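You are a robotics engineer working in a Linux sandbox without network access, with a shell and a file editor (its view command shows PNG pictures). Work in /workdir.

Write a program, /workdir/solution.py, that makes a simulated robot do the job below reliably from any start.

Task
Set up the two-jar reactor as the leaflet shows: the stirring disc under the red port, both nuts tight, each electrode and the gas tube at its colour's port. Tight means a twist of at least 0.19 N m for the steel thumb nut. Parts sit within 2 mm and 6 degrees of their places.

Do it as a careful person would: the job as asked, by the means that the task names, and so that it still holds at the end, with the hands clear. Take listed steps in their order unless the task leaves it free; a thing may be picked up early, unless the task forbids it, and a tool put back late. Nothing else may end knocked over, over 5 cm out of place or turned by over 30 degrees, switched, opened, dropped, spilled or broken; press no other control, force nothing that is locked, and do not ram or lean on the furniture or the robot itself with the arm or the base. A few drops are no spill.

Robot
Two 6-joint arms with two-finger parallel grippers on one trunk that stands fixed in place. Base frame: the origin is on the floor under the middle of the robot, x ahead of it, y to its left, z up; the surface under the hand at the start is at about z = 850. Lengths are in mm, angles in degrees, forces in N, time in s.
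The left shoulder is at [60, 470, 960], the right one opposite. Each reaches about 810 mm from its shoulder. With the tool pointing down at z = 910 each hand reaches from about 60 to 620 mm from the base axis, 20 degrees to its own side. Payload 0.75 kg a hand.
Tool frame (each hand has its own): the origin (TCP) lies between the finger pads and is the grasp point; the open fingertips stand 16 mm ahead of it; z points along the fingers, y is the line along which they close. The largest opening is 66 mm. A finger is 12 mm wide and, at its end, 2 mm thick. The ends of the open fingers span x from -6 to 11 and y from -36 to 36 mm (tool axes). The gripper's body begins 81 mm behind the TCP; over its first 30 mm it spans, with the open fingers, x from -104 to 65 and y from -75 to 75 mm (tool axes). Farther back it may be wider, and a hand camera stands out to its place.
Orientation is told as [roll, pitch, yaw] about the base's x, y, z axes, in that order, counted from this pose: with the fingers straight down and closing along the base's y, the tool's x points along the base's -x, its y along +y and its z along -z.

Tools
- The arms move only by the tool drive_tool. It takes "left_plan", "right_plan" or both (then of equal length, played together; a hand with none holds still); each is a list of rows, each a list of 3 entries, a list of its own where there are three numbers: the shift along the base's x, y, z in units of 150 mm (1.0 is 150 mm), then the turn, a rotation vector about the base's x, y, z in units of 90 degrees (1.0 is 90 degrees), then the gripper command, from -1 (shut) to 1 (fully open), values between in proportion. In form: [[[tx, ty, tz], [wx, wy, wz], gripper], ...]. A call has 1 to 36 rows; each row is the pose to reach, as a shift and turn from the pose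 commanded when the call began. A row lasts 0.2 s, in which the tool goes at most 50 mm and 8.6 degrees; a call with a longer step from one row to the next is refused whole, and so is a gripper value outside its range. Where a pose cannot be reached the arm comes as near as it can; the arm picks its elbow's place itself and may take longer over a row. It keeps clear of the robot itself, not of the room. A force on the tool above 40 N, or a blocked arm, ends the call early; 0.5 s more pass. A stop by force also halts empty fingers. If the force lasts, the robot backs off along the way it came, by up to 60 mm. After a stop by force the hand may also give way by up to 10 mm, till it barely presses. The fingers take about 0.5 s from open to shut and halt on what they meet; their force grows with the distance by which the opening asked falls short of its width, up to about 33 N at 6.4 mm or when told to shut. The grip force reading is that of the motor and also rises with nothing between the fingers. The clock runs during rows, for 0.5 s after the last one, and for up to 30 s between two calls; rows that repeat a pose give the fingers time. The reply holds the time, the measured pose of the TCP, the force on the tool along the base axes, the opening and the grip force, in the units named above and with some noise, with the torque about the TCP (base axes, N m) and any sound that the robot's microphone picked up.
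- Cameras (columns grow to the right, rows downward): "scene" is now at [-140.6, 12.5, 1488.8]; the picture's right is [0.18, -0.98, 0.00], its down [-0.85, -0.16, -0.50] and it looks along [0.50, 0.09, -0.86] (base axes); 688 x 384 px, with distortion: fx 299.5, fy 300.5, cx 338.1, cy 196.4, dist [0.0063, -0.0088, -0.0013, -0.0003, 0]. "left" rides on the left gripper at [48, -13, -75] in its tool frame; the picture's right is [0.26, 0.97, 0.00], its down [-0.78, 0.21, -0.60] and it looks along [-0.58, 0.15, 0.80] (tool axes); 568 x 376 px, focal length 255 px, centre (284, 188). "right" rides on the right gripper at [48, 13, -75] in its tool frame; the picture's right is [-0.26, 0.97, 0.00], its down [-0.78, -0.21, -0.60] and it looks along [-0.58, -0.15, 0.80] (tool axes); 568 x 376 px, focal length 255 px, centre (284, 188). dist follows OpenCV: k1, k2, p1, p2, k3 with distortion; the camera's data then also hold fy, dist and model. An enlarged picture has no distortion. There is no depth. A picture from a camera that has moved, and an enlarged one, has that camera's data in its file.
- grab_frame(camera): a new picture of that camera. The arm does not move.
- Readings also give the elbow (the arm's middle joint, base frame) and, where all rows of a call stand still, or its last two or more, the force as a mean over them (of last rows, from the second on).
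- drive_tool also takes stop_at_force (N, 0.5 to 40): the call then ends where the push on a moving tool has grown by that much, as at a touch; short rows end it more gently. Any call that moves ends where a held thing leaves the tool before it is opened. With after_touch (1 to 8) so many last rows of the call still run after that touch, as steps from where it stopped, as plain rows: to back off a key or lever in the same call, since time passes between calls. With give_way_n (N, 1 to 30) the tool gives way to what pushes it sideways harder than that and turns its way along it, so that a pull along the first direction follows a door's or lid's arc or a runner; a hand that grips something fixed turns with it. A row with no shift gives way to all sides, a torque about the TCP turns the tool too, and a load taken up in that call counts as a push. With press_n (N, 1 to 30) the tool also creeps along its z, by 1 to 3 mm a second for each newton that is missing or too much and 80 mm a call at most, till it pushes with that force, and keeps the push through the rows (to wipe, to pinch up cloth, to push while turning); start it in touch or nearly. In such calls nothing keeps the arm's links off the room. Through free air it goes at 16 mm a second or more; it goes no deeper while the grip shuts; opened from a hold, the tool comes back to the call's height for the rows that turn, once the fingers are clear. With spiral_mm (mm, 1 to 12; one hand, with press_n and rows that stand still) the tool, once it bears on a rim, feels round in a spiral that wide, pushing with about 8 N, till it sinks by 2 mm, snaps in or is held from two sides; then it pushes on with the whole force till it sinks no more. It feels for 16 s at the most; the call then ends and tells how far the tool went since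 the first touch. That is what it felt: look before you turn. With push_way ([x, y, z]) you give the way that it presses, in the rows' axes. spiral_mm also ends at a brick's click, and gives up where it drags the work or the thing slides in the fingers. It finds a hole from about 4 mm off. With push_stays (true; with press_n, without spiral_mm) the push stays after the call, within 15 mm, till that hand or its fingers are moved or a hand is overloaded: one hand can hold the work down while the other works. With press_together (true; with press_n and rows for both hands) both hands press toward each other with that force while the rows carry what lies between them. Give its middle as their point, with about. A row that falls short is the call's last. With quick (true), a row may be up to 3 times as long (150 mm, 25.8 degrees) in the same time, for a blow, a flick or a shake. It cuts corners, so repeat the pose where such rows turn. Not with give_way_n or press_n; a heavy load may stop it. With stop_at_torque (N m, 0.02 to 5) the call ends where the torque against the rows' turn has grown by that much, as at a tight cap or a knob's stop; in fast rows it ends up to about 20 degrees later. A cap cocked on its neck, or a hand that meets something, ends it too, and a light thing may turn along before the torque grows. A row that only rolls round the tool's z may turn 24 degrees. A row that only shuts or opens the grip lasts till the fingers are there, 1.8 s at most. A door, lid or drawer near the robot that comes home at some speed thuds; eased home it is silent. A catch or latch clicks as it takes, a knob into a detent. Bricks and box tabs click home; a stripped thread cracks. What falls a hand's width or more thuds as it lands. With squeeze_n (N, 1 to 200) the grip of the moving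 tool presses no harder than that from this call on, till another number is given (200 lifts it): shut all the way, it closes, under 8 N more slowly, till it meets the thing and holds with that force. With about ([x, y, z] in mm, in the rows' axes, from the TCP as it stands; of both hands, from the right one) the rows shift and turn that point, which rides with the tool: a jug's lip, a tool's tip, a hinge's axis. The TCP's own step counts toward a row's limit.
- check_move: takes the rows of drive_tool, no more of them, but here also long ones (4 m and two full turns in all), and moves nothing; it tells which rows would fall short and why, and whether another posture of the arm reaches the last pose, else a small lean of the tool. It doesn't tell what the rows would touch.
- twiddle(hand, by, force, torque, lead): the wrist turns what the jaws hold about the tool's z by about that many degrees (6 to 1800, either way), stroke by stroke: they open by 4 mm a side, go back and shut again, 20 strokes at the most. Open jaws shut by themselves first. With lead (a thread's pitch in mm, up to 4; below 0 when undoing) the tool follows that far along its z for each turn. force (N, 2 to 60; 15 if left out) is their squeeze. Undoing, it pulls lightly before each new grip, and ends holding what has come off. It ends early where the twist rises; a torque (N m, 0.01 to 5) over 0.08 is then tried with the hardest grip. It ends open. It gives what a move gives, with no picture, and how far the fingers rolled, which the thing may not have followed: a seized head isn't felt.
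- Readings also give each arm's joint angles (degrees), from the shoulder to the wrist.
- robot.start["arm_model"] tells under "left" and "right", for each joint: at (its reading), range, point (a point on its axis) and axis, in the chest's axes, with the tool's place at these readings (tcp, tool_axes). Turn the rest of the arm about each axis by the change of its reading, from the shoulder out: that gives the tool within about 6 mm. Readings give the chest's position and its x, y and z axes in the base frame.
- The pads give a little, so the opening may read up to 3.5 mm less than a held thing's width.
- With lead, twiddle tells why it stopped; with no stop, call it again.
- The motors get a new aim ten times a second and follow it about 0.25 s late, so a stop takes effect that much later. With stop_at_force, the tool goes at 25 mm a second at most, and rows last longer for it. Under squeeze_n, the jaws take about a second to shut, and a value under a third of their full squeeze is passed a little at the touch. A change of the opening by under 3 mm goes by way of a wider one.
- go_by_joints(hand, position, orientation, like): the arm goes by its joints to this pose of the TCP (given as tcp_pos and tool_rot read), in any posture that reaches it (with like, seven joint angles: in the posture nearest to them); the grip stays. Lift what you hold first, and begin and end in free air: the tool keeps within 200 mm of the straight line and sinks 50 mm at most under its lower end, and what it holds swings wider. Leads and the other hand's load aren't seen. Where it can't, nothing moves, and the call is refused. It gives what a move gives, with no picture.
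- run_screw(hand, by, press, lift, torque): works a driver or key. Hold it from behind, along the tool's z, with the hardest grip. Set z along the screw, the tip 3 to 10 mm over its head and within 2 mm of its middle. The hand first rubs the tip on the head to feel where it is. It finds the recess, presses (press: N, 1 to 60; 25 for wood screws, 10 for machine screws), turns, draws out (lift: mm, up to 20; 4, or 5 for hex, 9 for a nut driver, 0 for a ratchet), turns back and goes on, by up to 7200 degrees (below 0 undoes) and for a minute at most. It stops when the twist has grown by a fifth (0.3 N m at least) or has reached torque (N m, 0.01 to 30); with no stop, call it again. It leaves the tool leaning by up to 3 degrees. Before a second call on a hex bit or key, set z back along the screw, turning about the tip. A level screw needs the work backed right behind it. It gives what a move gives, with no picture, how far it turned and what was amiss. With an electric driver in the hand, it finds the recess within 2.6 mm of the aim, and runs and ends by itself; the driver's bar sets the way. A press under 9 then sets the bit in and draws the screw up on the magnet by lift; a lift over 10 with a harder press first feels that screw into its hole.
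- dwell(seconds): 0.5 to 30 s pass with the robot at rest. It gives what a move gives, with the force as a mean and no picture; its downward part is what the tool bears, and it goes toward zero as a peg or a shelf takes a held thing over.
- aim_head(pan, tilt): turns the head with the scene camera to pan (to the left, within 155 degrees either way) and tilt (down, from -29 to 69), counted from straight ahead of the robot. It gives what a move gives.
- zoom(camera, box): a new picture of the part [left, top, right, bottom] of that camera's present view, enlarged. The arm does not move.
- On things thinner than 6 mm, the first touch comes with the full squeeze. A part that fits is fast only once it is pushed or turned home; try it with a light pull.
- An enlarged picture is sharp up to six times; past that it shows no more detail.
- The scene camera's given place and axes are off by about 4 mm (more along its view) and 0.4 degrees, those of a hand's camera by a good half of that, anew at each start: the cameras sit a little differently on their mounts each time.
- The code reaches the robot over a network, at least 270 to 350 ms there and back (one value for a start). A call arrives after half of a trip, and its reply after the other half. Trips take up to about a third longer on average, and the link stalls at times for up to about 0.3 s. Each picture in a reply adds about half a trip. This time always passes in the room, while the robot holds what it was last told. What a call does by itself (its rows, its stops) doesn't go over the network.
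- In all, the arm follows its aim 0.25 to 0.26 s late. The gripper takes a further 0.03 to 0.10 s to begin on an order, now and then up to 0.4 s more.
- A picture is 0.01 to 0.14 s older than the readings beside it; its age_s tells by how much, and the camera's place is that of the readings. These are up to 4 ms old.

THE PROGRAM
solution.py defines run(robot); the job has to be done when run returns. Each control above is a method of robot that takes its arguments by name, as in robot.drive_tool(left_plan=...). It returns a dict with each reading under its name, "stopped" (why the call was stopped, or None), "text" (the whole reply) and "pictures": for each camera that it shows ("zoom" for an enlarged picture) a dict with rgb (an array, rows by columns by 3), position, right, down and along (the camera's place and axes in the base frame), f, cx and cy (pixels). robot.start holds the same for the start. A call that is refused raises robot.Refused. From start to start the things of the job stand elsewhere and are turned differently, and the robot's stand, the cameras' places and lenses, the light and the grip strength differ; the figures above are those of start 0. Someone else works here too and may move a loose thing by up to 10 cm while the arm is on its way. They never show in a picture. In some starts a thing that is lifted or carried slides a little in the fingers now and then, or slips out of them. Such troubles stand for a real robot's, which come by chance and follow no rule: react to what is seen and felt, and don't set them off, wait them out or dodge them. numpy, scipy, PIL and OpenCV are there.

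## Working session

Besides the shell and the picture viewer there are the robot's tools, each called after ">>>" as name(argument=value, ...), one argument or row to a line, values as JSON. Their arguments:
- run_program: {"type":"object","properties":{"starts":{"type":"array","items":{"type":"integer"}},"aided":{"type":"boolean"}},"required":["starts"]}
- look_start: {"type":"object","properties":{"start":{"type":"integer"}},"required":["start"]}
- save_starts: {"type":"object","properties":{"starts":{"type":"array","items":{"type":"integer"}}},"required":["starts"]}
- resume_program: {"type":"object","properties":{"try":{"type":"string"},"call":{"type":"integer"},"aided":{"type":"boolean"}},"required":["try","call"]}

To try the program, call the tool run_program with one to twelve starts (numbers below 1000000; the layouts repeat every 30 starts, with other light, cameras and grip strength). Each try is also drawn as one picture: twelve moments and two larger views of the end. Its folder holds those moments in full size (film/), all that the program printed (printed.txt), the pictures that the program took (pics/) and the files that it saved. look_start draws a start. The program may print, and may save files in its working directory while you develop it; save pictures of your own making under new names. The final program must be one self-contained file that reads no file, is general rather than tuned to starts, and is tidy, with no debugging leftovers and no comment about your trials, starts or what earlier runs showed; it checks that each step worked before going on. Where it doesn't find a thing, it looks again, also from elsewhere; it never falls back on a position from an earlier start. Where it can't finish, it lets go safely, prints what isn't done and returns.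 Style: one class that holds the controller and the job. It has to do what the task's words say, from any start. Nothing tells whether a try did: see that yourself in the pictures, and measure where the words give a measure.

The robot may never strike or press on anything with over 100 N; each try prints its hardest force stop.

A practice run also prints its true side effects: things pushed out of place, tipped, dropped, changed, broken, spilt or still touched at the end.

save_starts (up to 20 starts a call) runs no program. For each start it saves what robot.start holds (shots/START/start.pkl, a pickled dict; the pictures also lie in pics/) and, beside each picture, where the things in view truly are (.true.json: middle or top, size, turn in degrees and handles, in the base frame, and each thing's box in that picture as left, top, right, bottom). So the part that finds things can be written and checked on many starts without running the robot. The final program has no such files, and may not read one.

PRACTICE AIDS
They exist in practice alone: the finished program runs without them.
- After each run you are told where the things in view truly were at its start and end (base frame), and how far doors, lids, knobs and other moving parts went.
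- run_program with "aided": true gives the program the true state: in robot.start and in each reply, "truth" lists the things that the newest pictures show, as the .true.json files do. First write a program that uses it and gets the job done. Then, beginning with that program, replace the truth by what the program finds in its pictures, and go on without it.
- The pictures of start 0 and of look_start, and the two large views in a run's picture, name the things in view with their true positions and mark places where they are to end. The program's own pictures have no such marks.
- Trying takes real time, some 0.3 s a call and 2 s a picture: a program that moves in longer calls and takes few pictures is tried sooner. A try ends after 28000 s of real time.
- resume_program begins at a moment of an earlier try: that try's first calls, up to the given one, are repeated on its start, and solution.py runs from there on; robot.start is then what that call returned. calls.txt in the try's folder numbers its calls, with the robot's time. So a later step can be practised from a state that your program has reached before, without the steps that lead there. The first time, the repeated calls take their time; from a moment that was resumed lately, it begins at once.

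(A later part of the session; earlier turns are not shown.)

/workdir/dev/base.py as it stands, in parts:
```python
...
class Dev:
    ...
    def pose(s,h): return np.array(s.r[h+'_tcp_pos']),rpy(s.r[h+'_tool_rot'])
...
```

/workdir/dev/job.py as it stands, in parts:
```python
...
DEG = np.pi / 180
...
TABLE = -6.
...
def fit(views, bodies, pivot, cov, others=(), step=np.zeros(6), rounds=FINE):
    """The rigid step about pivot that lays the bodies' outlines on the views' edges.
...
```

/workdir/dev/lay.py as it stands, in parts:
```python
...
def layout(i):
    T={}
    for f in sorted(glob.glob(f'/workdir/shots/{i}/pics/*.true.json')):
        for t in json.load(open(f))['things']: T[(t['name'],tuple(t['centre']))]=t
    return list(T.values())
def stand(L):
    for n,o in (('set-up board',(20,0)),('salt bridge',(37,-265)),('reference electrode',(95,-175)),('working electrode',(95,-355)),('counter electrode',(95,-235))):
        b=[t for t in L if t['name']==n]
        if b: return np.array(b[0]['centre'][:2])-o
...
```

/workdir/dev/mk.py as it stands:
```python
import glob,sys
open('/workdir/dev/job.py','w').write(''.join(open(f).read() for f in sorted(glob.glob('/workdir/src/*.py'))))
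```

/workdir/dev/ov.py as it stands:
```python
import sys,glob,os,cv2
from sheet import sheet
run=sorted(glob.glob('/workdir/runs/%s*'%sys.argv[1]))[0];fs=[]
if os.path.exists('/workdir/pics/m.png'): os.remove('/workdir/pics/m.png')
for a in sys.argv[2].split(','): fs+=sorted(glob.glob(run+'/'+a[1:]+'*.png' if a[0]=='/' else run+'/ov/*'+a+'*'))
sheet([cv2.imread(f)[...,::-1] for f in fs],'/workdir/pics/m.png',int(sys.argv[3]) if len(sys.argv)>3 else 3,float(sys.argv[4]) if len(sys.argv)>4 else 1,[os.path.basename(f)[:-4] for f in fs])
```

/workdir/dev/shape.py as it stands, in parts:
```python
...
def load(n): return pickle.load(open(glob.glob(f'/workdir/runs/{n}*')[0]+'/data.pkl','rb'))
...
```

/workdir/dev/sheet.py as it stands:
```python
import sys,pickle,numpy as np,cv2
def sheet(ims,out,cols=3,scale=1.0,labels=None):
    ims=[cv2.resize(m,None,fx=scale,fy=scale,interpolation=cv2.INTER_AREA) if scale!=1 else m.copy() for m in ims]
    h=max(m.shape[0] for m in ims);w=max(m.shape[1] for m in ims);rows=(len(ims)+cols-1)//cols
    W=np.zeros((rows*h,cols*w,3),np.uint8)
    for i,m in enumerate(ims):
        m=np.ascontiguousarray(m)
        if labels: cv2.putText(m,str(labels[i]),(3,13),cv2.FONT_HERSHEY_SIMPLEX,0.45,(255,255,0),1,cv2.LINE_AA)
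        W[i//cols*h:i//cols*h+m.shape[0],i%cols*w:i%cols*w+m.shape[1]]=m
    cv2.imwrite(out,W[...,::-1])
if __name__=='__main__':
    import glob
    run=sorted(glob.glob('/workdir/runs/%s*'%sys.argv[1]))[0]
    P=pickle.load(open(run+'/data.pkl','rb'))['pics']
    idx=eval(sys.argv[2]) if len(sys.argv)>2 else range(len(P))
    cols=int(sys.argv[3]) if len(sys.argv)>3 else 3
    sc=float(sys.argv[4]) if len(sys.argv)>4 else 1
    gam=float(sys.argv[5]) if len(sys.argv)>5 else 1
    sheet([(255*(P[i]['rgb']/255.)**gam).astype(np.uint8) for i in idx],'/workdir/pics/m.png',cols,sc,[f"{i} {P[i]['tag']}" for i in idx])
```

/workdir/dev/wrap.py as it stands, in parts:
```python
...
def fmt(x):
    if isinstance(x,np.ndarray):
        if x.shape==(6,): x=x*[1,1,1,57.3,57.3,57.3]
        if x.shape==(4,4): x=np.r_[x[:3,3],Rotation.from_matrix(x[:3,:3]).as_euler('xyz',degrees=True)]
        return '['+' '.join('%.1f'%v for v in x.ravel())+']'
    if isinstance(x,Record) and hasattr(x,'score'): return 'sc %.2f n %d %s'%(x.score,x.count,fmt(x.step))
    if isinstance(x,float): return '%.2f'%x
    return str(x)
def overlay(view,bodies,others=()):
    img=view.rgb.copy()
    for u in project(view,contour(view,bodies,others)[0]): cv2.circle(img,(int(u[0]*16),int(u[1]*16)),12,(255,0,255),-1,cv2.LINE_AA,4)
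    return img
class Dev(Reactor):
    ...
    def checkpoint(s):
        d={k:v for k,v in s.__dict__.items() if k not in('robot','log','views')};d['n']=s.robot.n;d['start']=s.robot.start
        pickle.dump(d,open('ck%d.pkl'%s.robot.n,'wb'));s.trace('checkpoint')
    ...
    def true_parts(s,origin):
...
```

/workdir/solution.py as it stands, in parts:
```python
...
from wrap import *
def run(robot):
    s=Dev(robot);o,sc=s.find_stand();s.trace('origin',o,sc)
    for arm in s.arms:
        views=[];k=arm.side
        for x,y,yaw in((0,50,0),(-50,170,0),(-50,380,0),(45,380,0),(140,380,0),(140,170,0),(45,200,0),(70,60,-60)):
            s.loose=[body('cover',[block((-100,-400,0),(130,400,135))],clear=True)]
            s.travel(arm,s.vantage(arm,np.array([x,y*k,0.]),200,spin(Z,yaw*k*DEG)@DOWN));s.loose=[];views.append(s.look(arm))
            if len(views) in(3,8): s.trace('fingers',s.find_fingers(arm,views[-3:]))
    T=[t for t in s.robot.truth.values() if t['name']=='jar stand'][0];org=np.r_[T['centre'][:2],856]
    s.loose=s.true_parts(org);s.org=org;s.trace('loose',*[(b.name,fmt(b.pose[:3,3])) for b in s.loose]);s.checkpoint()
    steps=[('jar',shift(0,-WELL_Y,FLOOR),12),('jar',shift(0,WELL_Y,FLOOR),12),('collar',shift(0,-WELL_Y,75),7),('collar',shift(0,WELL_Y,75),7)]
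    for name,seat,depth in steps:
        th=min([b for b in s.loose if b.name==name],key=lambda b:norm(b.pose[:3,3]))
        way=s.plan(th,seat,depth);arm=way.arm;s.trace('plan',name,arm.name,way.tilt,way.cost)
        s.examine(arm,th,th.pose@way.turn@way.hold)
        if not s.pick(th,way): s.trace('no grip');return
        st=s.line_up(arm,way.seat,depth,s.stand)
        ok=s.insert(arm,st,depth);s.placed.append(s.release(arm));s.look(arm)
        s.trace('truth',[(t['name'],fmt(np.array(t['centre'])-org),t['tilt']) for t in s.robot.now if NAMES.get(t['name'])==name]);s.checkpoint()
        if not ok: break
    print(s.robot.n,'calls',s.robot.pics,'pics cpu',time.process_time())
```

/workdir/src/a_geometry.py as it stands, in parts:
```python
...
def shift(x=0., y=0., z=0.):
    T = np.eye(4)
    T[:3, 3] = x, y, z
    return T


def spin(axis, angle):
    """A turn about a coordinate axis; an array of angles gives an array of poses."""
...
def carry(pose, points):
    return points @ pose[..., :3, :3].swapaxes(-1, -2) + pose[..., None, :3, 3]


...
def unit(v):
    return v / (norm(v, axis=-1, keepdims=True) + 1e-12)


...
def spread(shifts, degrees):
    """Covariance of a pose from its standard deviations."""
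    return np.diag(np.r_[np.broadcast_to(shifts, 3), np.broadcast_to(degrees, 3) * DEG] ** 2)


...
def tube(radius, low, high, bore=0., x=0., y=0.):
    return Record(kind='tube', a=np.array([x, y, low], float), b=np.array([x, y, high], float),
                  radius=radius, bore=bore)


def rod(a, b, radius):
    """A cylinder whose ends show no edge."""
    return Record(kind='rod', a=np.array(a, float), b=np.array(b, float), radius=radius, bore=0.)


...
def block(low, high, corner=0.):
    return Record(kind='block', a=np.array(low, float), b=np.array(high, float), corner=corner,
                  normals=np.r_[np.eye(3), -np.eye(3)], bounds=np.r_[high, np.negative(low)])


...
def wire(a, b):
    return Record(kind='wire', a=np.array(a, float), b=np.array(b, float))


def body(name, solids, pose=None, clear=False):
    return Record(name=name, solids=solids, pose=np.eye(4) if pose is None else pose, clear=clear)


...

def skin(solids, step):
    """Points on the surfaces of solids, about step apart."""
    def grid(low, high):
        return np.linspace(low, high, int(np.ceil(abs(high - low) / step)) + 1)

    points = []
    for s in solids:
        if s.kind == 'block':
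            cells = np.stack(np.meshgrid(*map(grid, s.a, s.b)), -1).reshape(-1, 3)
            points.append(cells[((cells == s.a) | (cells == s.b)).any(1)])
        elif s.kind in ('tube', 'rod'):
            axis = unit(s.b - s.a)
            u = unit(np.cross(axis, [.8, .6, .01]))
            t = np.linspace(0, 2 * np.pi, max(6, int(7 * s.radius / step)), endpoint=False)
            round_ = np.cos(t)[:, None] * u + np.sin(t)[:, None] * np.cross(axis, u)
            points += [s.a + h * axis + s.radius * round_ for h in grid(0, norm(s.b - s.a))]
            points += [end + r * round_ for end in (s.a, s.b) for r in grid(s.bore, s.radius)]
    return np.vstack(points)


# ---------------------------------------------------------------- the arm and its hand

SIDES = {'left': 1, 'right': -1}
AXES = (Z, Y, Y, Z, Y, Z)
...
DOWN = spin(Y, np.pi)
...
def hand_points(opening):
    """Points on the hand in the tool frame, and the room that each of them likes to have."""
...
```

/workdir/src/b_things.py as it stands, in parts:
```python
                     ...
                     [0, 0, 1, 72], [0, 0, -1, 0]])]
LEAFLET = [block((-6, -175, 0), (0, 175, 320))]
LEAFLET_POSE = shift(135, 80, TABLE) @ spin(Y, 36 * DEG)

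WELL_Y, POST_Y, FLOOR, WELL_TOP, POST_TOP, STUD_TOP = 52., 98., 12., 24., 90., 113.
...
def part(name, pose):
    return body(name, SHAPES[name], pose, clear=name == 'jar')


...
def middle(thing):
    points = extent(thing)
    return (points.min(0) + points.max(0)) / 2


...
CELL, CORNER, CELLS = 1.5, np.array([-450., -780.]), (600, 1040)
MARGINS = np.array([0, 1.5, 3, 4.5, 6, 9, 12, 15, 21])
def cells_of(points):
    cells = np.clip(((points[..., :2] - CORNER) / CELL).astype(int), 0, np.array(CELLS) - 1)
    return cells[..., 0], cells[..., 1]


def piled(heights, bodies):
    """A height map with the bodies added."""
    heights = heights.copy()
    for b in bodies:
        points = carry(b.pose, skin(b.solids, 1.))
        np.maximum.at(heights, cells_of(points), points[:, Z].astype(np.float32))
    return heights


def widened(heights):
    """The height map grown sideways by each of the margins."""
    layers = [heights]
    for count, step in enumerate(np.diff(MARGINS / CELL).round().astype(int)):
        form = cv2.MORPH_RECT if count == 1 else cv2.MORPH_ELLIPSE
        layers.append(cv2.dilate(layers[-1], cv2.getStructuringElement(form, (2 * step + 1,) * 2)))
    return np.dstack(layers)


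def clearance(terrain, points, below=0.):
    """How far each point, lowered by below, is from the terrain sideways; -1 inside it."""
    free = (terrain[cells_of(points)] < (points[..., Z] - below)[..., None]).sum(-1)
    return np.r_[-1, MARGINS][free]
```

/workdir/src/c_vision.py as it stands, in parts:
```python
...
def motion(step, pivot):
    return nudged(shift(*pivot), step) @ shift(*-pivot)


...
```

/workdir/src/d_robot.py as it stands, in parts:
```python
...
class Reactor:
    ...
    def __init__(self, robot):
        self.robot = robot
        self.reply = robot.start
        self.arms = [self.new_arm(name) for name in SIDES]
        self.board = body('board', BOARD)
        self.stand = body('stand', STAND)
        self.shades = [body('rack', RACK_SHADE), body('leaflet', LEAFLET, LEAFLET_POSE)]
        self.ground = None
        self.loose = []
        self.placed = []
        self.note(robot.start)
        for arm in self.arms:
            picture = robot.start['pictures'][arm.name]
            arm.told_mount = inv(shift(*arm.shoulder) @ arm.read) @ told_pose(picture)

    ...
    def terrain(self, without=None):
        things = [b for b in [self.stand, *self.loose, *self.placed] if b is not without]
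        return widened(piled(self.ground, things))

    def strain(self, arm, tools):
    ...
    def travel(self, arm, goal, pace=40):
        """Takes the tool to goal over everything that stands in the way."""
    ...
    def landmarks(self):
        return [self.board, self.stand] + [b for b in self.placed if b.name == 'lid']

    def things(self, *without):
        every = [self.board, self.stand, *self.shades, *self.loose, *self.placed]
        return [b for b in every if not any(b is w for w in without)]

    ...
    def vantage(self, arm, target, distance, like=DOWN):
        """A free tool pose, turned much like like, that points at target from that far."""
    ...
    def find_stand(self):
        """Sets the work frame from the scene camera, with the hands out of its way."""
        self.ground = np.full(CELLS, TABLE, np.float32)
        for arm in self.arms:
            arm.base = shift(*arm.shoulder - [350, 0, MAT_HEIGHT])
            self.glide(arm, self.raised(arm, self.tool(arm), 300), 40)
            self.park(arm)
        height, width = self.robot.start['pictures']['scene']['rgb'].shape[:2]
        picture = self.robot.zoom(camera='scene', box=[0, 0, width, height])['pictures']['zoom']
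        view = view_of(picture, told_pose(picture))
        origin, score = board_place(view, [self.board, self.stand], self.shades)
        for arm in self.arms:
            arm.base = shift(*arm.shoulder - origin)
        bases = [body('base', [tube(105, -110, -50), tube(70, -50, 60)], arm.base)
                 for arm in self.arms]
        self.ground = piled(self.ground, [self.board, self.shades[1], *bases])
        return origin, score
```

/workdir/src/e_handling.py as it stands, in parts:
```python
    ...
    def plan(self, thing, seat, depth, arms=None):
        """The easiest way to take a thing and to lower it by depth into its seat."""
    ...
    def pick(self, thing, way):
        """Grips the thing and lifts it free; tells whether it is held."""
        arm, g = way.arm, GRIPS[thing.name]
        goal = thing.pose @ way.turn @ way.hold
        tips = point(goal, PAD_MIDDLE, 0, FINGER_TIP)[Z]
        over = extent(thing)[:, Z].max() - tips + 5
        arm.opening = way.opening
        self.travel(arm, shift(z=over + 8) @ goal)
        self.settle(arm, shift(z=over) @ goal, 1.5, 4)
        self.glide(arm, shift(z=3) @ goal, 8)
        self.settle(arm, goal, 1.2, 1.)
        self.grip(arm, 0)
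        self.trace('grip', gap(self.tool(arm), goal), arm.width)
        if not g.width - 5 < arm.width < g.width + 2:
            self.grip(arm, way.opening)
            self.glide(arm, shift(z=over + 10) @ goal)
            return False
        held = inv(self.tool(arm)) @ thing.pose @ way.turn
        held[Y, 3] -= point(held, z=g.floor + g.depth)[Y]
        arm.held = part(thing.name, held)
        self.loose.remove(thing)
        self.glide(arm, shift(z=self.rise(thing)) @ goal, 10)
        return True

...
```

>>> run_program(
  starts=[0],
  aided=true,
)

```text
start 0: the program crashed; ended at 185 s after 34 calls; force stops 0; side effects: none; picture: runs/009_start0/film.png
truly, at the start (base frame, mm): cell jar middle [257.0, 287.0, 891.0], turned -3.0 degrees; sealing collar middle [342.0, 473.0, 857.0], turned 102.0 degrees; cell jar middle [341.0, 171.0, 891.0], turned 94.0 degrees; sealing collar middle [386.0, 379.0, 863.0], turned -17.0 degrees; stirring disc middle [323.0, 330.0, 861.0], turned 68.0 degrees; cell lid middle [243.0, -255.0, 861.0], turned -90.0 degrees; bushing middle [329.0, 226.0, 865.0], turned 105.0 degrees; bushing middle [214.0, 59.0, 865.0], turned 155.0 degrees; working electrode middle [380.0, -345.0, 912.0], turned -90.0 degrees; reference electrode middle [380.0, -165.0, 912.0], turned -90.0 degrees; counter electrode middle [380.0, -225.0, 912.0], turned -90.0 degrees; gas tube middle [380.0, -285.0, 915.0], turned -90.0 degrees; salt bridge middle [322.0, -255.0, 930.0], turned -90.0 degrees; steel thumb nut middle [368.0, 107.0, 862.0], turned 74.0 degrees; steel thumb nut middle [387.0, -117.0, 862.0], turned -25.0 degrees; set-up board middle [305.0, 10.0, 891.0], turned -90.0 degrees
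truly, at the end (base frame, mm): cell jar middle [257.0, 287.0, 891.0], turned -3.0 degrees; sealing collar middle [342.0, 473.0, 857.0], turned 102.0 degrees; cell jar middle [341.0, 171.0, 891.0], turned 94.0 degrees; sealing collar middle [386.0, 379.0, 863.0], turned -17.0 degrees; stirring disc middle [323.0, 330.0, 861.0], turned 68.0 degrees; cell lid middle [243.0, -255.0, 861.0], turned -90.0 degrees; bushing middle [329.0, 226.0, 865.0], turned 105.0 degrees; bushing middle [214.0, 59.0, 865.0], turned 155.0 degrees; bushing middle [435.0, -191.0, 859.0], turned 172.0 degrees; working electrode middle [380.0, -345.0, 912.0], turned -90.0 degrees; reference electrode middle [380.0, -165.0, 912.0], turned -90.0 degrees; counter electrode middle [380.0, -225.0, 912.0], turned -90.0 degrees; gas tube middle [380.0, -285.0, 915.0], turned -90.0 degrees; salt bridge middle [322.0, -255.0, 930.0], turned -90.0 degrees; steel thumb nut middle [368.0, 107.0, 862.0], turned 74.0 degrees; steel thumb nut middle [387.0, -117.0, 862.0], turned -25.0 degrees
truly, parts that move: heat knob turns from 0 (shut) to 280 (open) degrees: 0 at the start, 0 to 0 on the way, 0 at the end
Traceback (most recent call last):
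  File "solution.py", line 10, in run
    s.travel(arm,s.vantage(arm,np.array([x,y*k,0.]),200,spin(Z,yaw*k*DEG)@DOWN));s.loose=[];views.append(s.look(arm))
    ~~~~~~~~^^^^^^^^^^^^^^^^^^^^^^^^^^^^^^^^^^^^^^^^^^^^^^^^^^^^^^^^^^^^^^^^^^^^
  File "/workdir/dev/job.py", line 809, in travel
    wanted = min(room([start]), room([goal]))
                                ~~~~^^^^^^^^
  File "/workdir/dev/job.py", line 805, in room
    spots = carry(np.array(tools), points)
  File "/workdir/dev/job.py", line 59, in carry
    return points @ pose[..., :3, :3].swapaxes(-1, -2) + pose[..., None, :3, 3]
                    ~~~~^^^^^^^^^^^^^
IndexError: too many indices for array: array is 1-dimensional, but 2 were indexed
```

```bash
cd /workdir; cat runs/009_start0/log.txt; head -12 runs/009_start0/calls.log | cut -c1-300; head -5 runs/009_start0/calls.txt; python3 dev/ov.py 009 look 3 0.7
```

```text
5 11s origin [286.8 12.1 859.6] 0.72
7 27s look l sc 0.75 n 928 [1.3 -3.8 -6.7 0.8 -1.1 -3.3]
9 39s look l sc 0.81 n 586 [-1.0 -0.8 -1.1 -0.0 0.1 0.0]
11 51s look l sc 0.78 n 92 [-1.6 1.1 -0.3 0.0 0.1 -0.0]
11 51s fingers sc 0.93 n 270 [-1.1 -1.6 3.6 0.0 0.0 0.1]
13 62s look l sc 0.86 n 44 [-0.1 -0.4 -0.1 -0.0 0.1 -0.0]
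15 74s look l sc 0.67 n 20 [0.4 -0.0 -0.1 -0.0 0.0 0.0]
17 85s look l sc 0.85 n 57 [0.0 -0.0 -0.0 -0.0 -0.0 -0.0]
19 95s look l sc 0.89 n 294 [0.1 0.0 -0.5 0.1 0.0 -0.0]
21 106s look l sc 0.87 n 663 [-0.1 -0.9 -0.2 0.2 0.1 0.0]
21 106s fingers sc 0.89 n 270 [-1.1 -1.6 3.5 0.0 0.0 0.1]
24 128s look r sc 0.72 n 1087 [1.2 -3.7 -5.2 -1.2 -1.0 -0.1]
26 140s look r sc 0.67 n 656 [-0.2 0.1 0.5 -0.2 -0.0 0.0]
28 151s look r sc 0.76 n 135 [0.2 1.0 -0.4 -0.0 -0.0 -0.0]
28 151s fingers sc 0.93 n 270 [0.0 0.7 -1.6 -0.0 0.0 0.0]
30 163s look r sc 0.63 n 219 [-1.4 1.1 0.9 -0.1 -0.1 0.0]
32 174s look r sc 0.97 n 36 [0.7 0.6 -0.0 0.0 0.0 -0.0]
34 185s look r sc 0.94 n 87 [0.2 -0.1 0.0 -0.0 0.1 -0.0]
1 1.6 drive_tool {'left_plan': 4} None | left joints allow a turn about the tool's z of: [230.0, -110.0]
2 5.5 drive_tool {'left_plan': 14} None | left joints allow a turn about the tool's z of: [160.0, -180.0]
3 7.1 drive_tool {'right_plan': 4} None | right joints allow a turn about the tool's z of: [110.0, -230.0]
4 11.0 drive_tool {'right_plan': 14} None | right joints allow a turn about the tool's z of: [180.0, -160.0]
5 11.0 zoom {'camera': 'scene', 'box': [0, 0, 688, 384]} None | 0.98 times; it has an f, cx and cy of its own
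6 27.0 drive_tool {'left_plan': 16} None | left joints allow a turn about the tool's z of: [230.0, -110.0]
7 27.0 grab_frame {'camera': 'left'} None | taken
8 39.4 drive_tool {'left_plan': 5} None | left joints allow a turn about the tool's z of: [230.0, -120.0]
9 39.4 grab_frame {'camera': 'left'} None | taken
10 51.2 drive_tool {'left_plan': 8} None | left joints allow a turn about the tool's z of: [190.0, -150.0]
11 51.2 grab_frame {'camera': 'left'} None | taken
12 62.5 drive_tool {'left_plan': 4} None | left joints allow a turn about the tool's z of: [180.0, -160.0]
1 1.6 s drive_tool
2 5.5 s drive_tool
3 7.1 s drive_tool
4 11.0 s drive_tool
5 11.4 s zoom
```

View /workdir/pics/m.png

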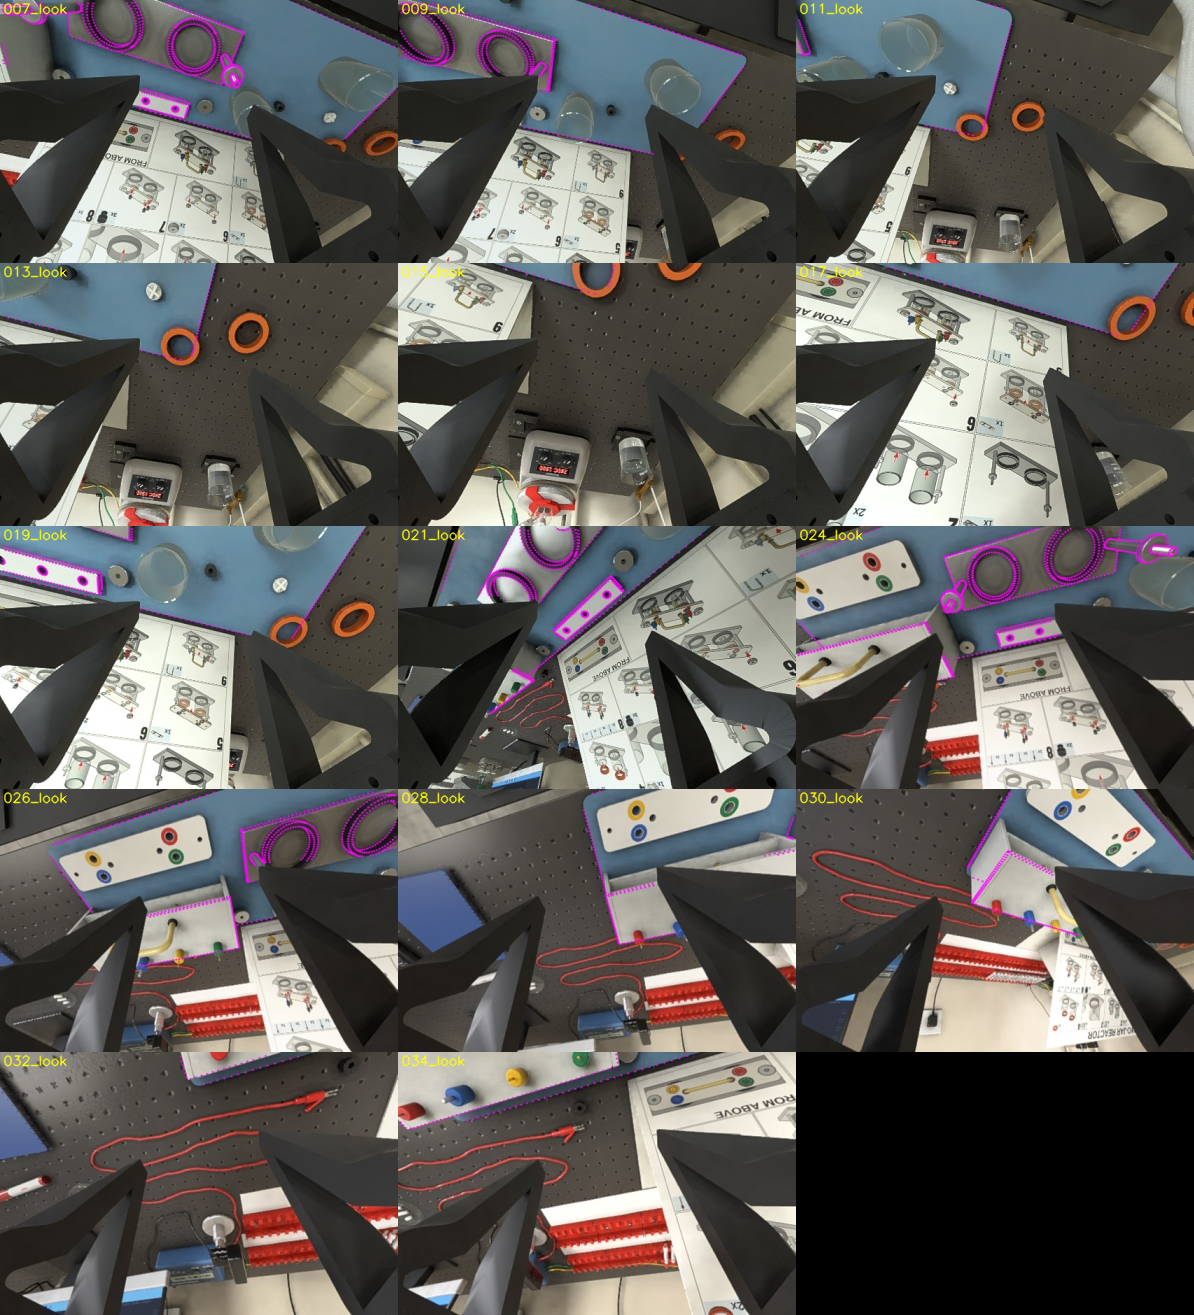

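```bash
cd /workdir/dev; cat > rv.py <<'E'
from wrap import *
import glob
def views(run):
    d=sorted(glob.glob('/workdir/runs/%s*'%run))[0];out={}
    for v in pickle.load(open(d+'/views.pkl','rb')):
        f=glob.glob(d+'/pics/%03d_*.png'%v['n'])
        if f: out[v['n'] if v['n'] not in out else (v['n'],v['tag'])]=Record(rgb=cv2.imread(f[0])[...,::-1].copy(),maps={},**v)
    return out
def tri(obs):
    A=np.zeros((3,3));b=np.zeros(3)
    for v,uv in obs:
        d=unit(v.pose[:3,:3]@np.r_[(np.array(uv)-v.centre)/v.focal,1]);M=np.eye(3)-np.outer(d,d);A+=M;b+=M@v.pose[:3,3]
    return np.linalg.solve(A,b)
E
python3 - <<'E'
from rv import *
from sheet import sheet
V=views('009')
print(tri([(V[19],(336,156)),(V[17],(388.6,88.6)),(V[15],(190,40))]),tri([(V[34],(328.6,30)),(V[21],(228.6,190))]))
L=[body('l',[block((-3,-180,0),(0,180,300))],shift(137,105,TABLE)@spin(Y,36*DEG))]
vs=[V[i] for i in (7,9,11,13,15,17,19,21,24,26,30,34)]
from scipy.optimize import minimize
def mk(p): 
    return [body('l',[wire((0,p[0],0),(0,p[1],0)),wire((0,p[0],0),(0,p[0],p[2])),wire((0,p[1],0),(0,p[1],p[2])),wire((0,p[0],p[2]),(0,p[1],p[2]))],shift(p[3],0,p[4])@spin(Y,p[5]*DEG))]
sheet([overlay(V[i],mk([-85,265,320,140,-3,36])) for i in(11,17,19,21,30,34)],'/workdir/pics/m.png',3,.8)
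E
```

```text
Traceback (most recent call last):
  File "<stdin>", line 4, in <module>
KeyError: 17
```

View /workdir/pics/m.png

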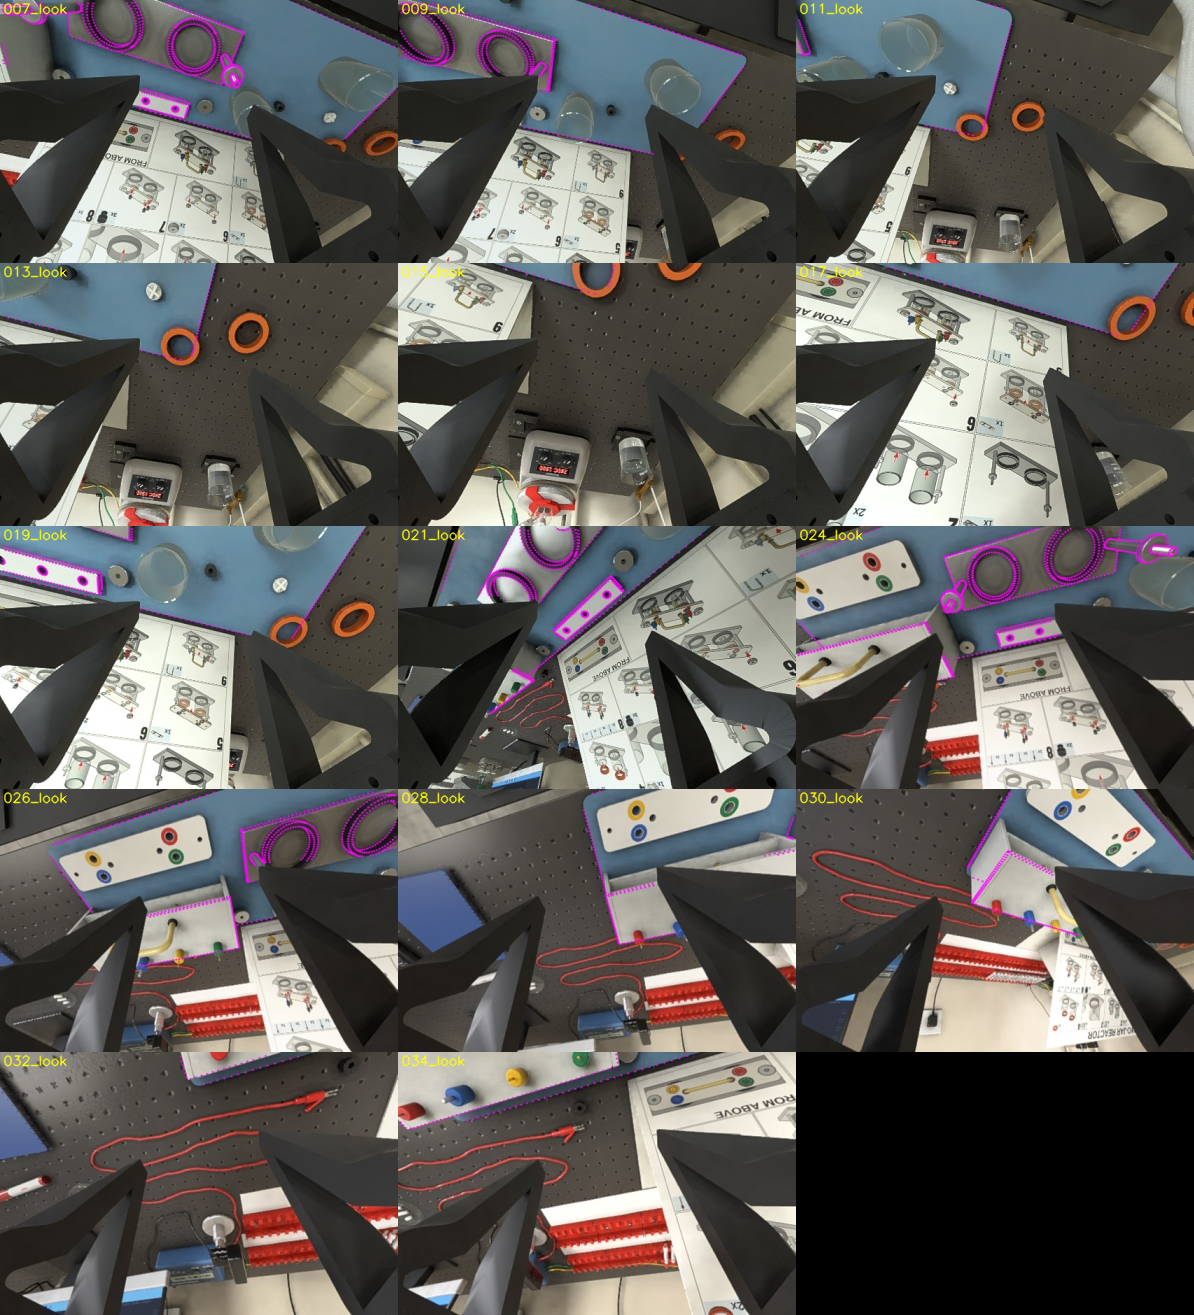

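```bash
cd /workdir; rm -f pics/m.png; ls runs/009_start0/pics | grep png | tr '\n' ' '; echo; tail -3 runs/009_start0/calls.txt; tail -2 runs/009_start0/calls.log | cut -c1-80
```

```text
000_left.png 000_right.png 000_scene.png 007_zoom.png 010_left.png 013_left.png 016_left.png 019_left.png 022_left.png 025_left.png 028_left.png 031_left.png 036_right.png 039_right.png 042_right.png 045_right.png 048_right.png 051_right.png 
32 174.6 s grab_frame
33 184.6 s drive_tool
34 185.0 s grab_frame
33 184.6 drive_tool {'right_plan': 7} None | right joints allow a turn about the
34 184.6 grab_frame {'camera': 'right'} None | taken
```

```bash
cd /workdir/dev; python3 - <<'E'
s=open('rv.py').read()
s=s.replace("out={}\n","out={};files=sorted(f for f in glob.glob(d+'/pics/*.png') if '/000_' not in f);ns=[int(l.split()[0]) for l in open(d+'/calls.log') if l.split()[2] in('zoom','grab_frame')]\n")
s=s.replace("f=glob.glob(d+'/pics/%03d_*.png'%v['n'])","f=[b for a,b in zip(ns,files) if a==v['n']]")
open('rv.py','w').write(s)
E
python3 - <<'E'
from rv import *
from sheet import sheet
V=views('009')
print(tri([(V[19],(336,156)),(V[17],(388.6,88.6)),(V[15],(190,40))]),tri([(V[34],(328.6,30)),(V[21],(228.6,190))]))
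def mk(p): 
    return [body('l',[wire((0,p[0],0),(0,p[1],0)),wire((0,p[0],0),(0,p[0],p[2])),wire((0,p[1],0),(0,p[1],p[2])),wire((0,p[0],p[2]),(0,p[1],p[2]))],shift(p[3],0,p[4])@spin(Y,p[5]*DEG))]
sheet([overlay(V[i],mk([-130,290,320,140,-3,36])) for i in(11,17,19,21,30,34)],'/workdir/pics/m.png',3,.8)
E
```

```text
[138.3 291.0   0.5] [ 132.0 -126.7   11.2]
```

View /workdir/pics/m.png

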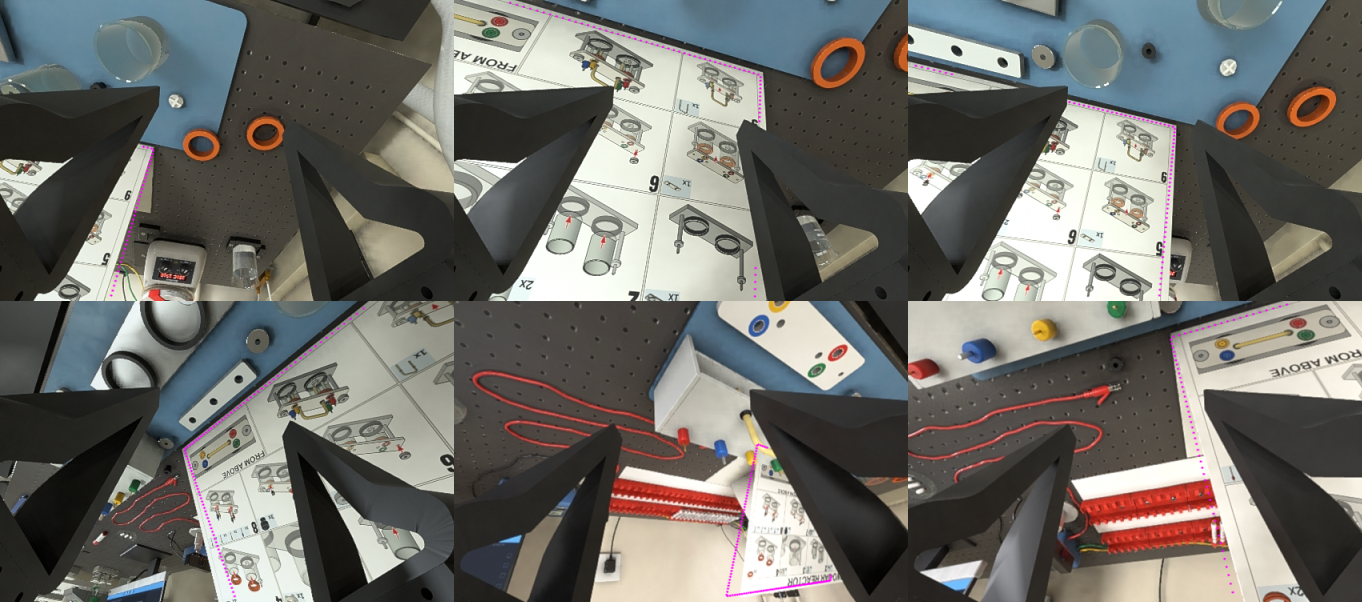

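```bash
cd /workdir/dev; rm -f ../pics/m.png; python3 - <<'E'
from rv import *
V=views('009');vs=list(V.values())
for L in (297,310):
  b=[body('l',[wire((0,-130,0),(0,290,0)),wire((0,-130,0),(0,-130,L)),wire((0,290,0),(0,290,L)),wire((0,-130,L),(0,290,L))],shift(137,0,0)@spin(Y,38*DEG))]
  f=fit(vs,b,np.array([137,80,0.]),spread((3,1,3),(.1,3,.1)),[body('r',RACK_SHADE)],rounds=((16,2),(12,2))+COARSE);print(L,fmt(f),fmt(motion(f.step,np.array([137,80,0.]))@b[0].pose))
E
```

```text
297 sc 0.50 n 686 [-1.6 -0.1 -1.3 0.0 -2.5 -0.0] [135.3 -0.1 -1.3 0.0 35.5 -0.0]
310 sc 0.65 n 671 [-1.7 0.2 -1.1 0.0 -6.0 -0.0] [135.3 0.2 -1.1 0.0 32.0 -0.0]
```

```bash
cd /workdir; python3 - <<'E'
def sub(p,a,b):
    s=open(p).read();assert a in s,(p,a);open(p,'w').write(s.replace(a,b))
sub('src/b_things.py',"LEAFLET = [block((-6, -175, 0), (0, 175, 320))]\nLEAFLET_POSE = shift(135, 80, TABLE) @ spin(Y, 36 * DEG)","LEAFLET = [block((-1, -131, 0), (1, 291, 315))]\nLEAFLET_POSE = shift(135) @ spin(Y, 32 * DEG)")
sub('src/a_geometry.py','''def skin(solids, step):
    """Points on the surfaces of solids, about step apart."""
    def grid(low, high):
        return np.linspace(low, high, int(np.ceil(abs(high - low) / step)) + 1)

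    points = []
    for s in solids:
        if s.kind == 'block':
            cells = np.stack(np.meshgrid(*map(grid, s.a, s.b)), -1).reshape(-1, 3)
            points.append(cells[((cells == s.a) | (cells == s.b)).any(1)])
        elif s.kind in ('tube', 'rod'):
            axis = unit(s.b - s.a)
            u = unit(np.cross(axis, [.8, .6, .01]))
            t = np.linspace(0, 2 * np.pi, max(6, int(7 * s.radius / step)), endpoint=False)
            round_ = np.cos(t)[:, None] * u + np.sin(t)[:, None] * np.cross(axis, u)
            points += [s.a + h * axis + s.radius * round_ for h in grid(0, norm(s.b - s.a))]
            points += [end + r * round_ for end in (s.a, s.b) for r in grid(s.bore, s.radius)]
    return np.vstack(points)
''','''def skin(solids, step):
    """Points on the surfaces of solids, about step apart."""
    def grid(low, high):
        return np.linspace(low, high, int(np.ceil(abs(high - low) / step)) + 1)

    def surface(s):
        if s.kind == 'block':
            lines = list(map(grid, s.a, s.b))
            faces = [lines[:k] + [[s.a[k], s.b[k]]] + lines[k + 1:] for k in range(3)]
            return [np.stack(np.meshgrid(*face), -1).reshape(-1, 3) for face in faces]
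        axis = unit(s.b - s.a)
        u = unit(np.cross(axis, [1, .001, 0]))
        t = np.linspace(0, 2 * np.pi, 4 * max(2, int(1.8 * s.radius / step)), endpoint=False)
        radial = np.cos(t)[:, None] * u + np.sin(t)[:, None] * np.cross(axis, u)
        return ([s.a + h * axis + s.radius * radial for h in grid(0, norm(s.b - s.a))]
                + [end + r * radial for end in (s.a, s.b) for r in grid(s.bore, s.radius)])

    solids = [s for s in solids if s.kind in ('block', 'tube', 'rod')]
    for s in solids:
        if step not in s.skins:
            s.skins[step] = np.vstack(surface(s))
    return np.vstack([s.skins[step] for s in solids])
''')
sub('src/a_geometry.py',"radius=radius, bore=bore)","radius=radius, bore=bore, skins={})")
sub('src/a_geometry.py',"""    return Record(kind='rod', a=np.array(a, float), b=np.array(b, float), radius=radius, bore=0.)""","""    return Record(kind='rod', a=np.array(a, float), b=np.array(b, float), radius=radius, bore=0.,
                  skins={})""")
sub('src/a_geometry.py',"bounds=np.r_[high, np.negative(low)])","bounds=np.r_[high, np.negative(low)],\n                  skins={})")
sub('src/b_things.py',"skin(b.solids, 1.))","skin(b.solids, 1.2))")
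sub('src/b_things.py','''    cells = np.clip(((points[..., :2] - CORNER) / CELL).astype(int), 0, np.array(CELLS) - 1)
    return cells[..., 0], cells[..., 1]
''','''    """The height map's cells under points, counted row by row."""
    row, column = (np.clip((points[..., k] - CORNER[k]) / CELL, 0, CELLS[k] - 1).astype(int)
                   for k in (X, Y))
    return row * CELLS[Y] + column
''')
sub('src/b_things.py',"np.maximum.at(heights, cells_of","np.maximum.at(heights.ravel(), cells_of")
sub('src/b_things.py',"return np.dstack(layers)","return [layer.ravel() for layer in layers]")
sub('src/b_things.py','''    """How far each point, lowered by below, is from the terrain sideways; -1 inside it."""
    free = (terrain[cells_of(points)] < (points[..., Z] - below)[..., None]).sum(-1)
    return np.r_[-1, MARGINS][free]
''','''    """How far each point, lowered by below, is from the terrain sideways; -1 inside it."""
    cells, heights = cells_of(points), points[..., Z] - below
    near = terrain[-1][cells] >= heights
    cells, heights = cells[near], heights[near]
    room = np.full(near.shape, MARGINS[-1])
    room[near] = np.r_[-1, MARGINS][sum(layer[cells] < heights for layer in terrain)]
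    return room
''')
sub('src/d_robot.py','''        things = [b for b in [self.stand, *self.loose, *self.placed] if b is not without]
        return widened(piled(self.ground, things))
''','''        things = [b for b in [*self.loose, *self.placed] if b is not without]
        key = [b.pose.round(1).tolist() for b in things]
        if key != self.mapped[0]:
            self.mapped = key, widened(piled(self.ground, things))
        return self.mapped[1]
''')
sub('src/d_robot.py',"        self.ground = None\n","        self.ground = np.full(CELLS, TABLE, np.float32)\n        self.mapped = None, None\n")
sub('src/d_robot.py',"        self.ground = np.full(CELLS, TABLE, np.float32)\n        for arm in self.arms:\n            arm.base = shift(*arm.shoulder - [350","        for arm in self.arms:\n            arm.base = shift(*arm.shoulder - [350")
sub('src/d_robot.py',"[self.board, self.shades[1], *bases])\n","[self.board, self.stand, self.shades[1], *bases])\n        self.mapped = None, None\n")
sub('src/e_handling.py',"self.loose.remove(thing)","self.loose = [b for b in self.loose if b is not thing]")
sub('dev/wrap.py',"not in('robot','log','views')};","not in('robot','log','views')};d['mapped']=(None,None);")
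sub('solution.py',"(45,200,0),","(15,200,0),")
sub('solution.py',"(45,380,0),","(45,420,0),")
sub('solution.py',"(140,380,0),(140,170,0)","(140,380,0),(130,170,0)")
sub('solution.py',"s.loose=[body('cover',[block((-100,-400,0),(130,400,135))],clear=True)]","s.loose=[COVER]")
sub('solution.py',"def run(","COVER=body('cover',[block((-100,-400,0),(130,400,135))],clear=True)\ndef run(")
E
python3 dev/mk.py; cd dev; cat > fake.py <<'E'
from wrap import *
from lay import layout,stand
class FakeRobot:
    Refused=Exception
    def __init__(s,i): s.start=pickle.load(open(f'/workdir/shots/{i}/start.pkl','rb'))
class Fake(Reactor):
    def __init__(s,i):
        super().__init__(FakeRobot(i));L=layout(i);s.org=np.r_[stand(L),856];s.worst=[];s.rows=0
        s.robot.truth={k:t for k,t in enumerate(L)};s.loose=Dev.true_parts(s,s.org)
        for n,y in(('green',-175),('yellow',-235),('blue',-295),('red',-355),('bridge',0)):
            if not any(b.name==n for b in s.loose): s.loose.append(part(n,shift(37,-265,15) if n=='bridge' else shift(95,y,7 if n=='blue' else 5)))
        for arm in s.arms: arm.base=shift(*arm.shoulder-s.org);arm.read=shift(270,30*arm.side,210)@DOWN;arm.parked=True
        bases=[body('base',[tube(105,-110,-50),tube(70,-50,60)],arm.base) for arm in s.arms]
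        s.ground=piled(s.ground,[s.board,s.stand,s.shades[1],*bases])
    def send(s,arm,path,rest=0,**o):
        if len(path)>1:
            pts=hand_points(arm.opening)[0];s.worst.append(clearance(s.terrain(),carry(arm.base@np.array(path),pts)).min())
        s.rows+=len(path);arm.read=path[-1];arm.width=arm.opening
E
python3 - <<'E'
from fake import *
import cProfile,pstats
s=Fake(0);arm=s.arms[0]
def f():
    th=[b for b in s.loose if b.name=='jar'][0]
    way=s.plan(th,shift(0,-WELL_Y,FLOOR),12);print(way.tilt,way.cost)
    v=s.vantage(arm,middle(th),70,th.pose@way.turn@way.hold);s.travel(arm,v);print(fmt(v),s.worst)
    from rv import views
    V=views('009');fit([V[7]],s.landmarks(),np.zeros(3),spread(2,.2),s.things(*s.landmarks()))
cProfile.run('f()','/tmp/p');pstats.Stats('/tmp/p').sort_stats('cumtime').print_stats('job',12)
E
```

```text
10 0.48993589331178317
[-40.2 277.0 103.9 180.0 10.0 180.0] [np.float64(21.0)]
Mon Dec 21 19:44:30 2026    /tmp/p

         117210 function calls (117169 primitive calls) in 1.042 seconds

   Ordered by: cumulative time
   List reduced from 426 to 66 due to restriction <'job'>
   List reduced from 66 to 12 due to restriction <12>

   ncalls  tottime  percall  cumtime  percall filename:lineno(function)
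        1    0.004    0.004    0.312    0.312 /workdir/dev/job.py:962(plan)
       47    0.013    0.000    0.285    0.006 /workdir/dev/job.py:791(posture_cost)
        1    0.003    0.003    0.245    0.245 /workdir/dev/job.py:609(fit)
        3    0.002    0.001    0.186    0.062 /workdir/dev/job.py:512(contour)
        1    0.001    0.001    0.165    0.165 /workdir/dev/job.py:808(travel)
        4    0.058    0.015    0.141    0.035 /workdir/dev/job.py:168(hidden)
        1    0.005    0.005    0.138    0.138 /workdir/dev/job.py:922(vantage)
       99    0.021    0.000    0.112    0.001 /workdir/dev/job.py:243(forward)
        4    0.000    0.000    0.104    0.026 /workdir/dev/job.py:775(terrain)
       49    0.026    0.001    0.098    0.002 /workdir/dev/job.py:312(hand_points)
      172    0.093    0.001    0.093    0.001 /workdir/dev/job.py:58(carry)
       60    0.024    0.000    0.072    0.001 /workdir/dev/job.py:450(clearance)
```

>>> run_program(
  starts=[0,1],
  aided=true,
)

```text
start 0: the program ran to its end; ended at 235 s after 119 calls; force stops 0; side effects: none; picture: runs/010_start0/film.png
truly, at the start (base frame, mm): cell jar middle [257.0, 287.0, 891.0], turned -3.0 degrees; sealing collar middle [342.0, 473.0, 857.0], turned 102.0 degrees; cell jar middle [341.0, 171.0, 891.0], turned 94.0 degrees; sealing collar middle [386.0, 379.0, 863.0], turned -17.0 degrees; stirring disc middle [323.0, 330.0, 861.0], turned 68.0 degrees; cell lid middle [243.0, -255.0, 861.0], turned -90.0 degrees; bushing middle [329.0, 226.0, 865.0], turned 105.0 degrees; bushing middle [214.0, 59.0, 865.0], turned 155.0 degrees; working electrode middle [380.0, -345.0, 912.0], turned -90.0 degrees; reference electrode middle [380.0, -165.0, 912.0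], turned -90.0 degrees; counter electrode middle [380.0, -225.0, 912.0], turned -90.0 degrees; gas tube middle [380.0, -285.0, 915.0], turned -90.0 degrees; salt bridge middle [322.0, -255.0, 930.0], turned -90.0 degrees; steel thumb nut middle [368.0, 107.0, 862.0], turned 74.0 degrees; steel thumb nut middle [387.0, -117.0, 862.0], turned -25.0 degrees; set-up board middle [305.0, 10.0, 891.0], turned -90.0 degrees
truly, at the end (base frame, mm): cell jar middle [285.0, 62.0, 905.0], turned 56.0 degrees; sealing collar middle [283.0, 453.0, 857.0], turned 99.0 degrees; cell jar middle [285.0, -42.0, 905.0], turned 37.0 degrees; sealing collar middle [285.0, -42.0, 940.0], turned -94.0 degrees; stirring disc middle [323.0, 330.0, 861.0], turned 68.0 degrees; cell lid middle [243.0, -255.0, 861.0], turned -90.0 degrees; bushing middle [329.0, 226.0, 865.0], turned 105.0 degrees; bushing middle [214.0, 59.0, 865.0], turned 155.0 degrees; bushing middle [435.0, -191.0, 859.0], turned 172.0 degrees; working electrode middle [380.0, -345.0, 912.0], turned -90.0 degrees; reference electrode middle [380.0, -165.0, 912.0], turned -90.0 degrees; counter electrode middle [380.0, -225.0, 912.0], turned -90.0 degrees; gas tube middle [380.0, -285.0, 915.0], turned -90.0 degrees; salt bridge middle [322.0, -255.0, 930.0], turned -90.0 degrees; steel thumb nut middle [368.0, 107.0, 862.0], turned 74.0 degrees; steel thumb nut middle [387.0, -117.0, 862.0], turned -25.0 degrees
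truly, parts that move: heat knob turns from 0 (shut) to 280 (open) degrees: 0 at the start, 0 to 0 on the way, 0 at the end

start 1: the program ran to its end; ended at 245 s after 111 calls; force stops 1, the hardest at 40 N; side effects: none; picture: runs/010_start1/film.png
truly, at the start (base frame, mm): cell jar middle [378.0, 298.0, 891.0], turned -40.0 degrees; sealing collar middle [379.0, 439.0, 863.0], turned 55.0 degrees; cell jar middle [491.0, 229.0, 891.0], turned -28.0 degrees; sealing collar middle [524.0, 431.0, 863.0], turned 49.0 degrees; stirring disc middle [446.0, 349.0, 861.0], turned 126.0 degrees; cell lid middle [393.0, -205.0, 861.0], turned -90.0 degrees; bushing middle [378.0, 191.0, 865.0], turned 80.0 degrees; bushing middle [349.0, -6.0, 865.0], turned -178.0 degrees; working electrode middle [530.0, -295.0, 912.0], turned -90.0 degrees; reference electrode middle [530.0, -115.0, 912.0], turned -90.0 degrees; counter electrode middle [530.0, -175.0, 912.0], turned -90.0 degrees; gas tube middle [530.0, -235.0, 915.0], turned -90.0 degrees; salt bridge middle [472.0, -205.0, 930.0], turned -90.0 degrees; steel thumb nut middle [530.0, 165.0, 862.0], turned -90.0 degrees; steel thumb nut middle [525.0, -55.0, 862.0], turned -80.0 degrees; jar stand middle [435.0, 60.0, 913.0], turned -90.0 degrees
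truly, at the end (base frame, mm): cell jar middle [499.0, 57.0, 885.0], turned 0.0 degrees; cell jar middle [427.0, 24.0, 905.0], turned -77.0 degrees; sealing collar middle [430.0, 19.0, 946.0], turned -29.0 degrees; cell lid middle [393.0, -205.0, 861.0], turned -90.0 degrees; bushing middle [537.0, 60.0, 868.0], turned -70.0 degrees; bushing middle [378.0, 191.0, 865.0], turned 80.0 degrees; bushing middle [349.0, -6.0, 865.0], turned -178.0 degrees; working electrode middle [530.0, -295.0, 912.0], turned -90.0 degrees; reference electrode middle [530.0, -115.0, 912.0], turned -90.0 degrees; counter electrode middle [530.0, -175.0, 912.0], turned -90.0 degrees; gas tube middle [530.0, -235.0, 915.0], turned -90.0 degrees; salt bridge middle [472.0, -205.0, 930.0], turned -90.0 degrees; steel thumb nut middle [525.0, -55.0, 862.0], turned -80.0 degrees; set-up board middle [455.0, 60.0, 891.0], turned -90.0 degrees; jar stand middle [425.0, 76.0, 913.0], turned -89.0 degrees; two-jar reactor leaflet middle [667.0, 140.0, 983.0], turned -90.0 degrees
111 calls 32 pics cpu 23.266807978
```

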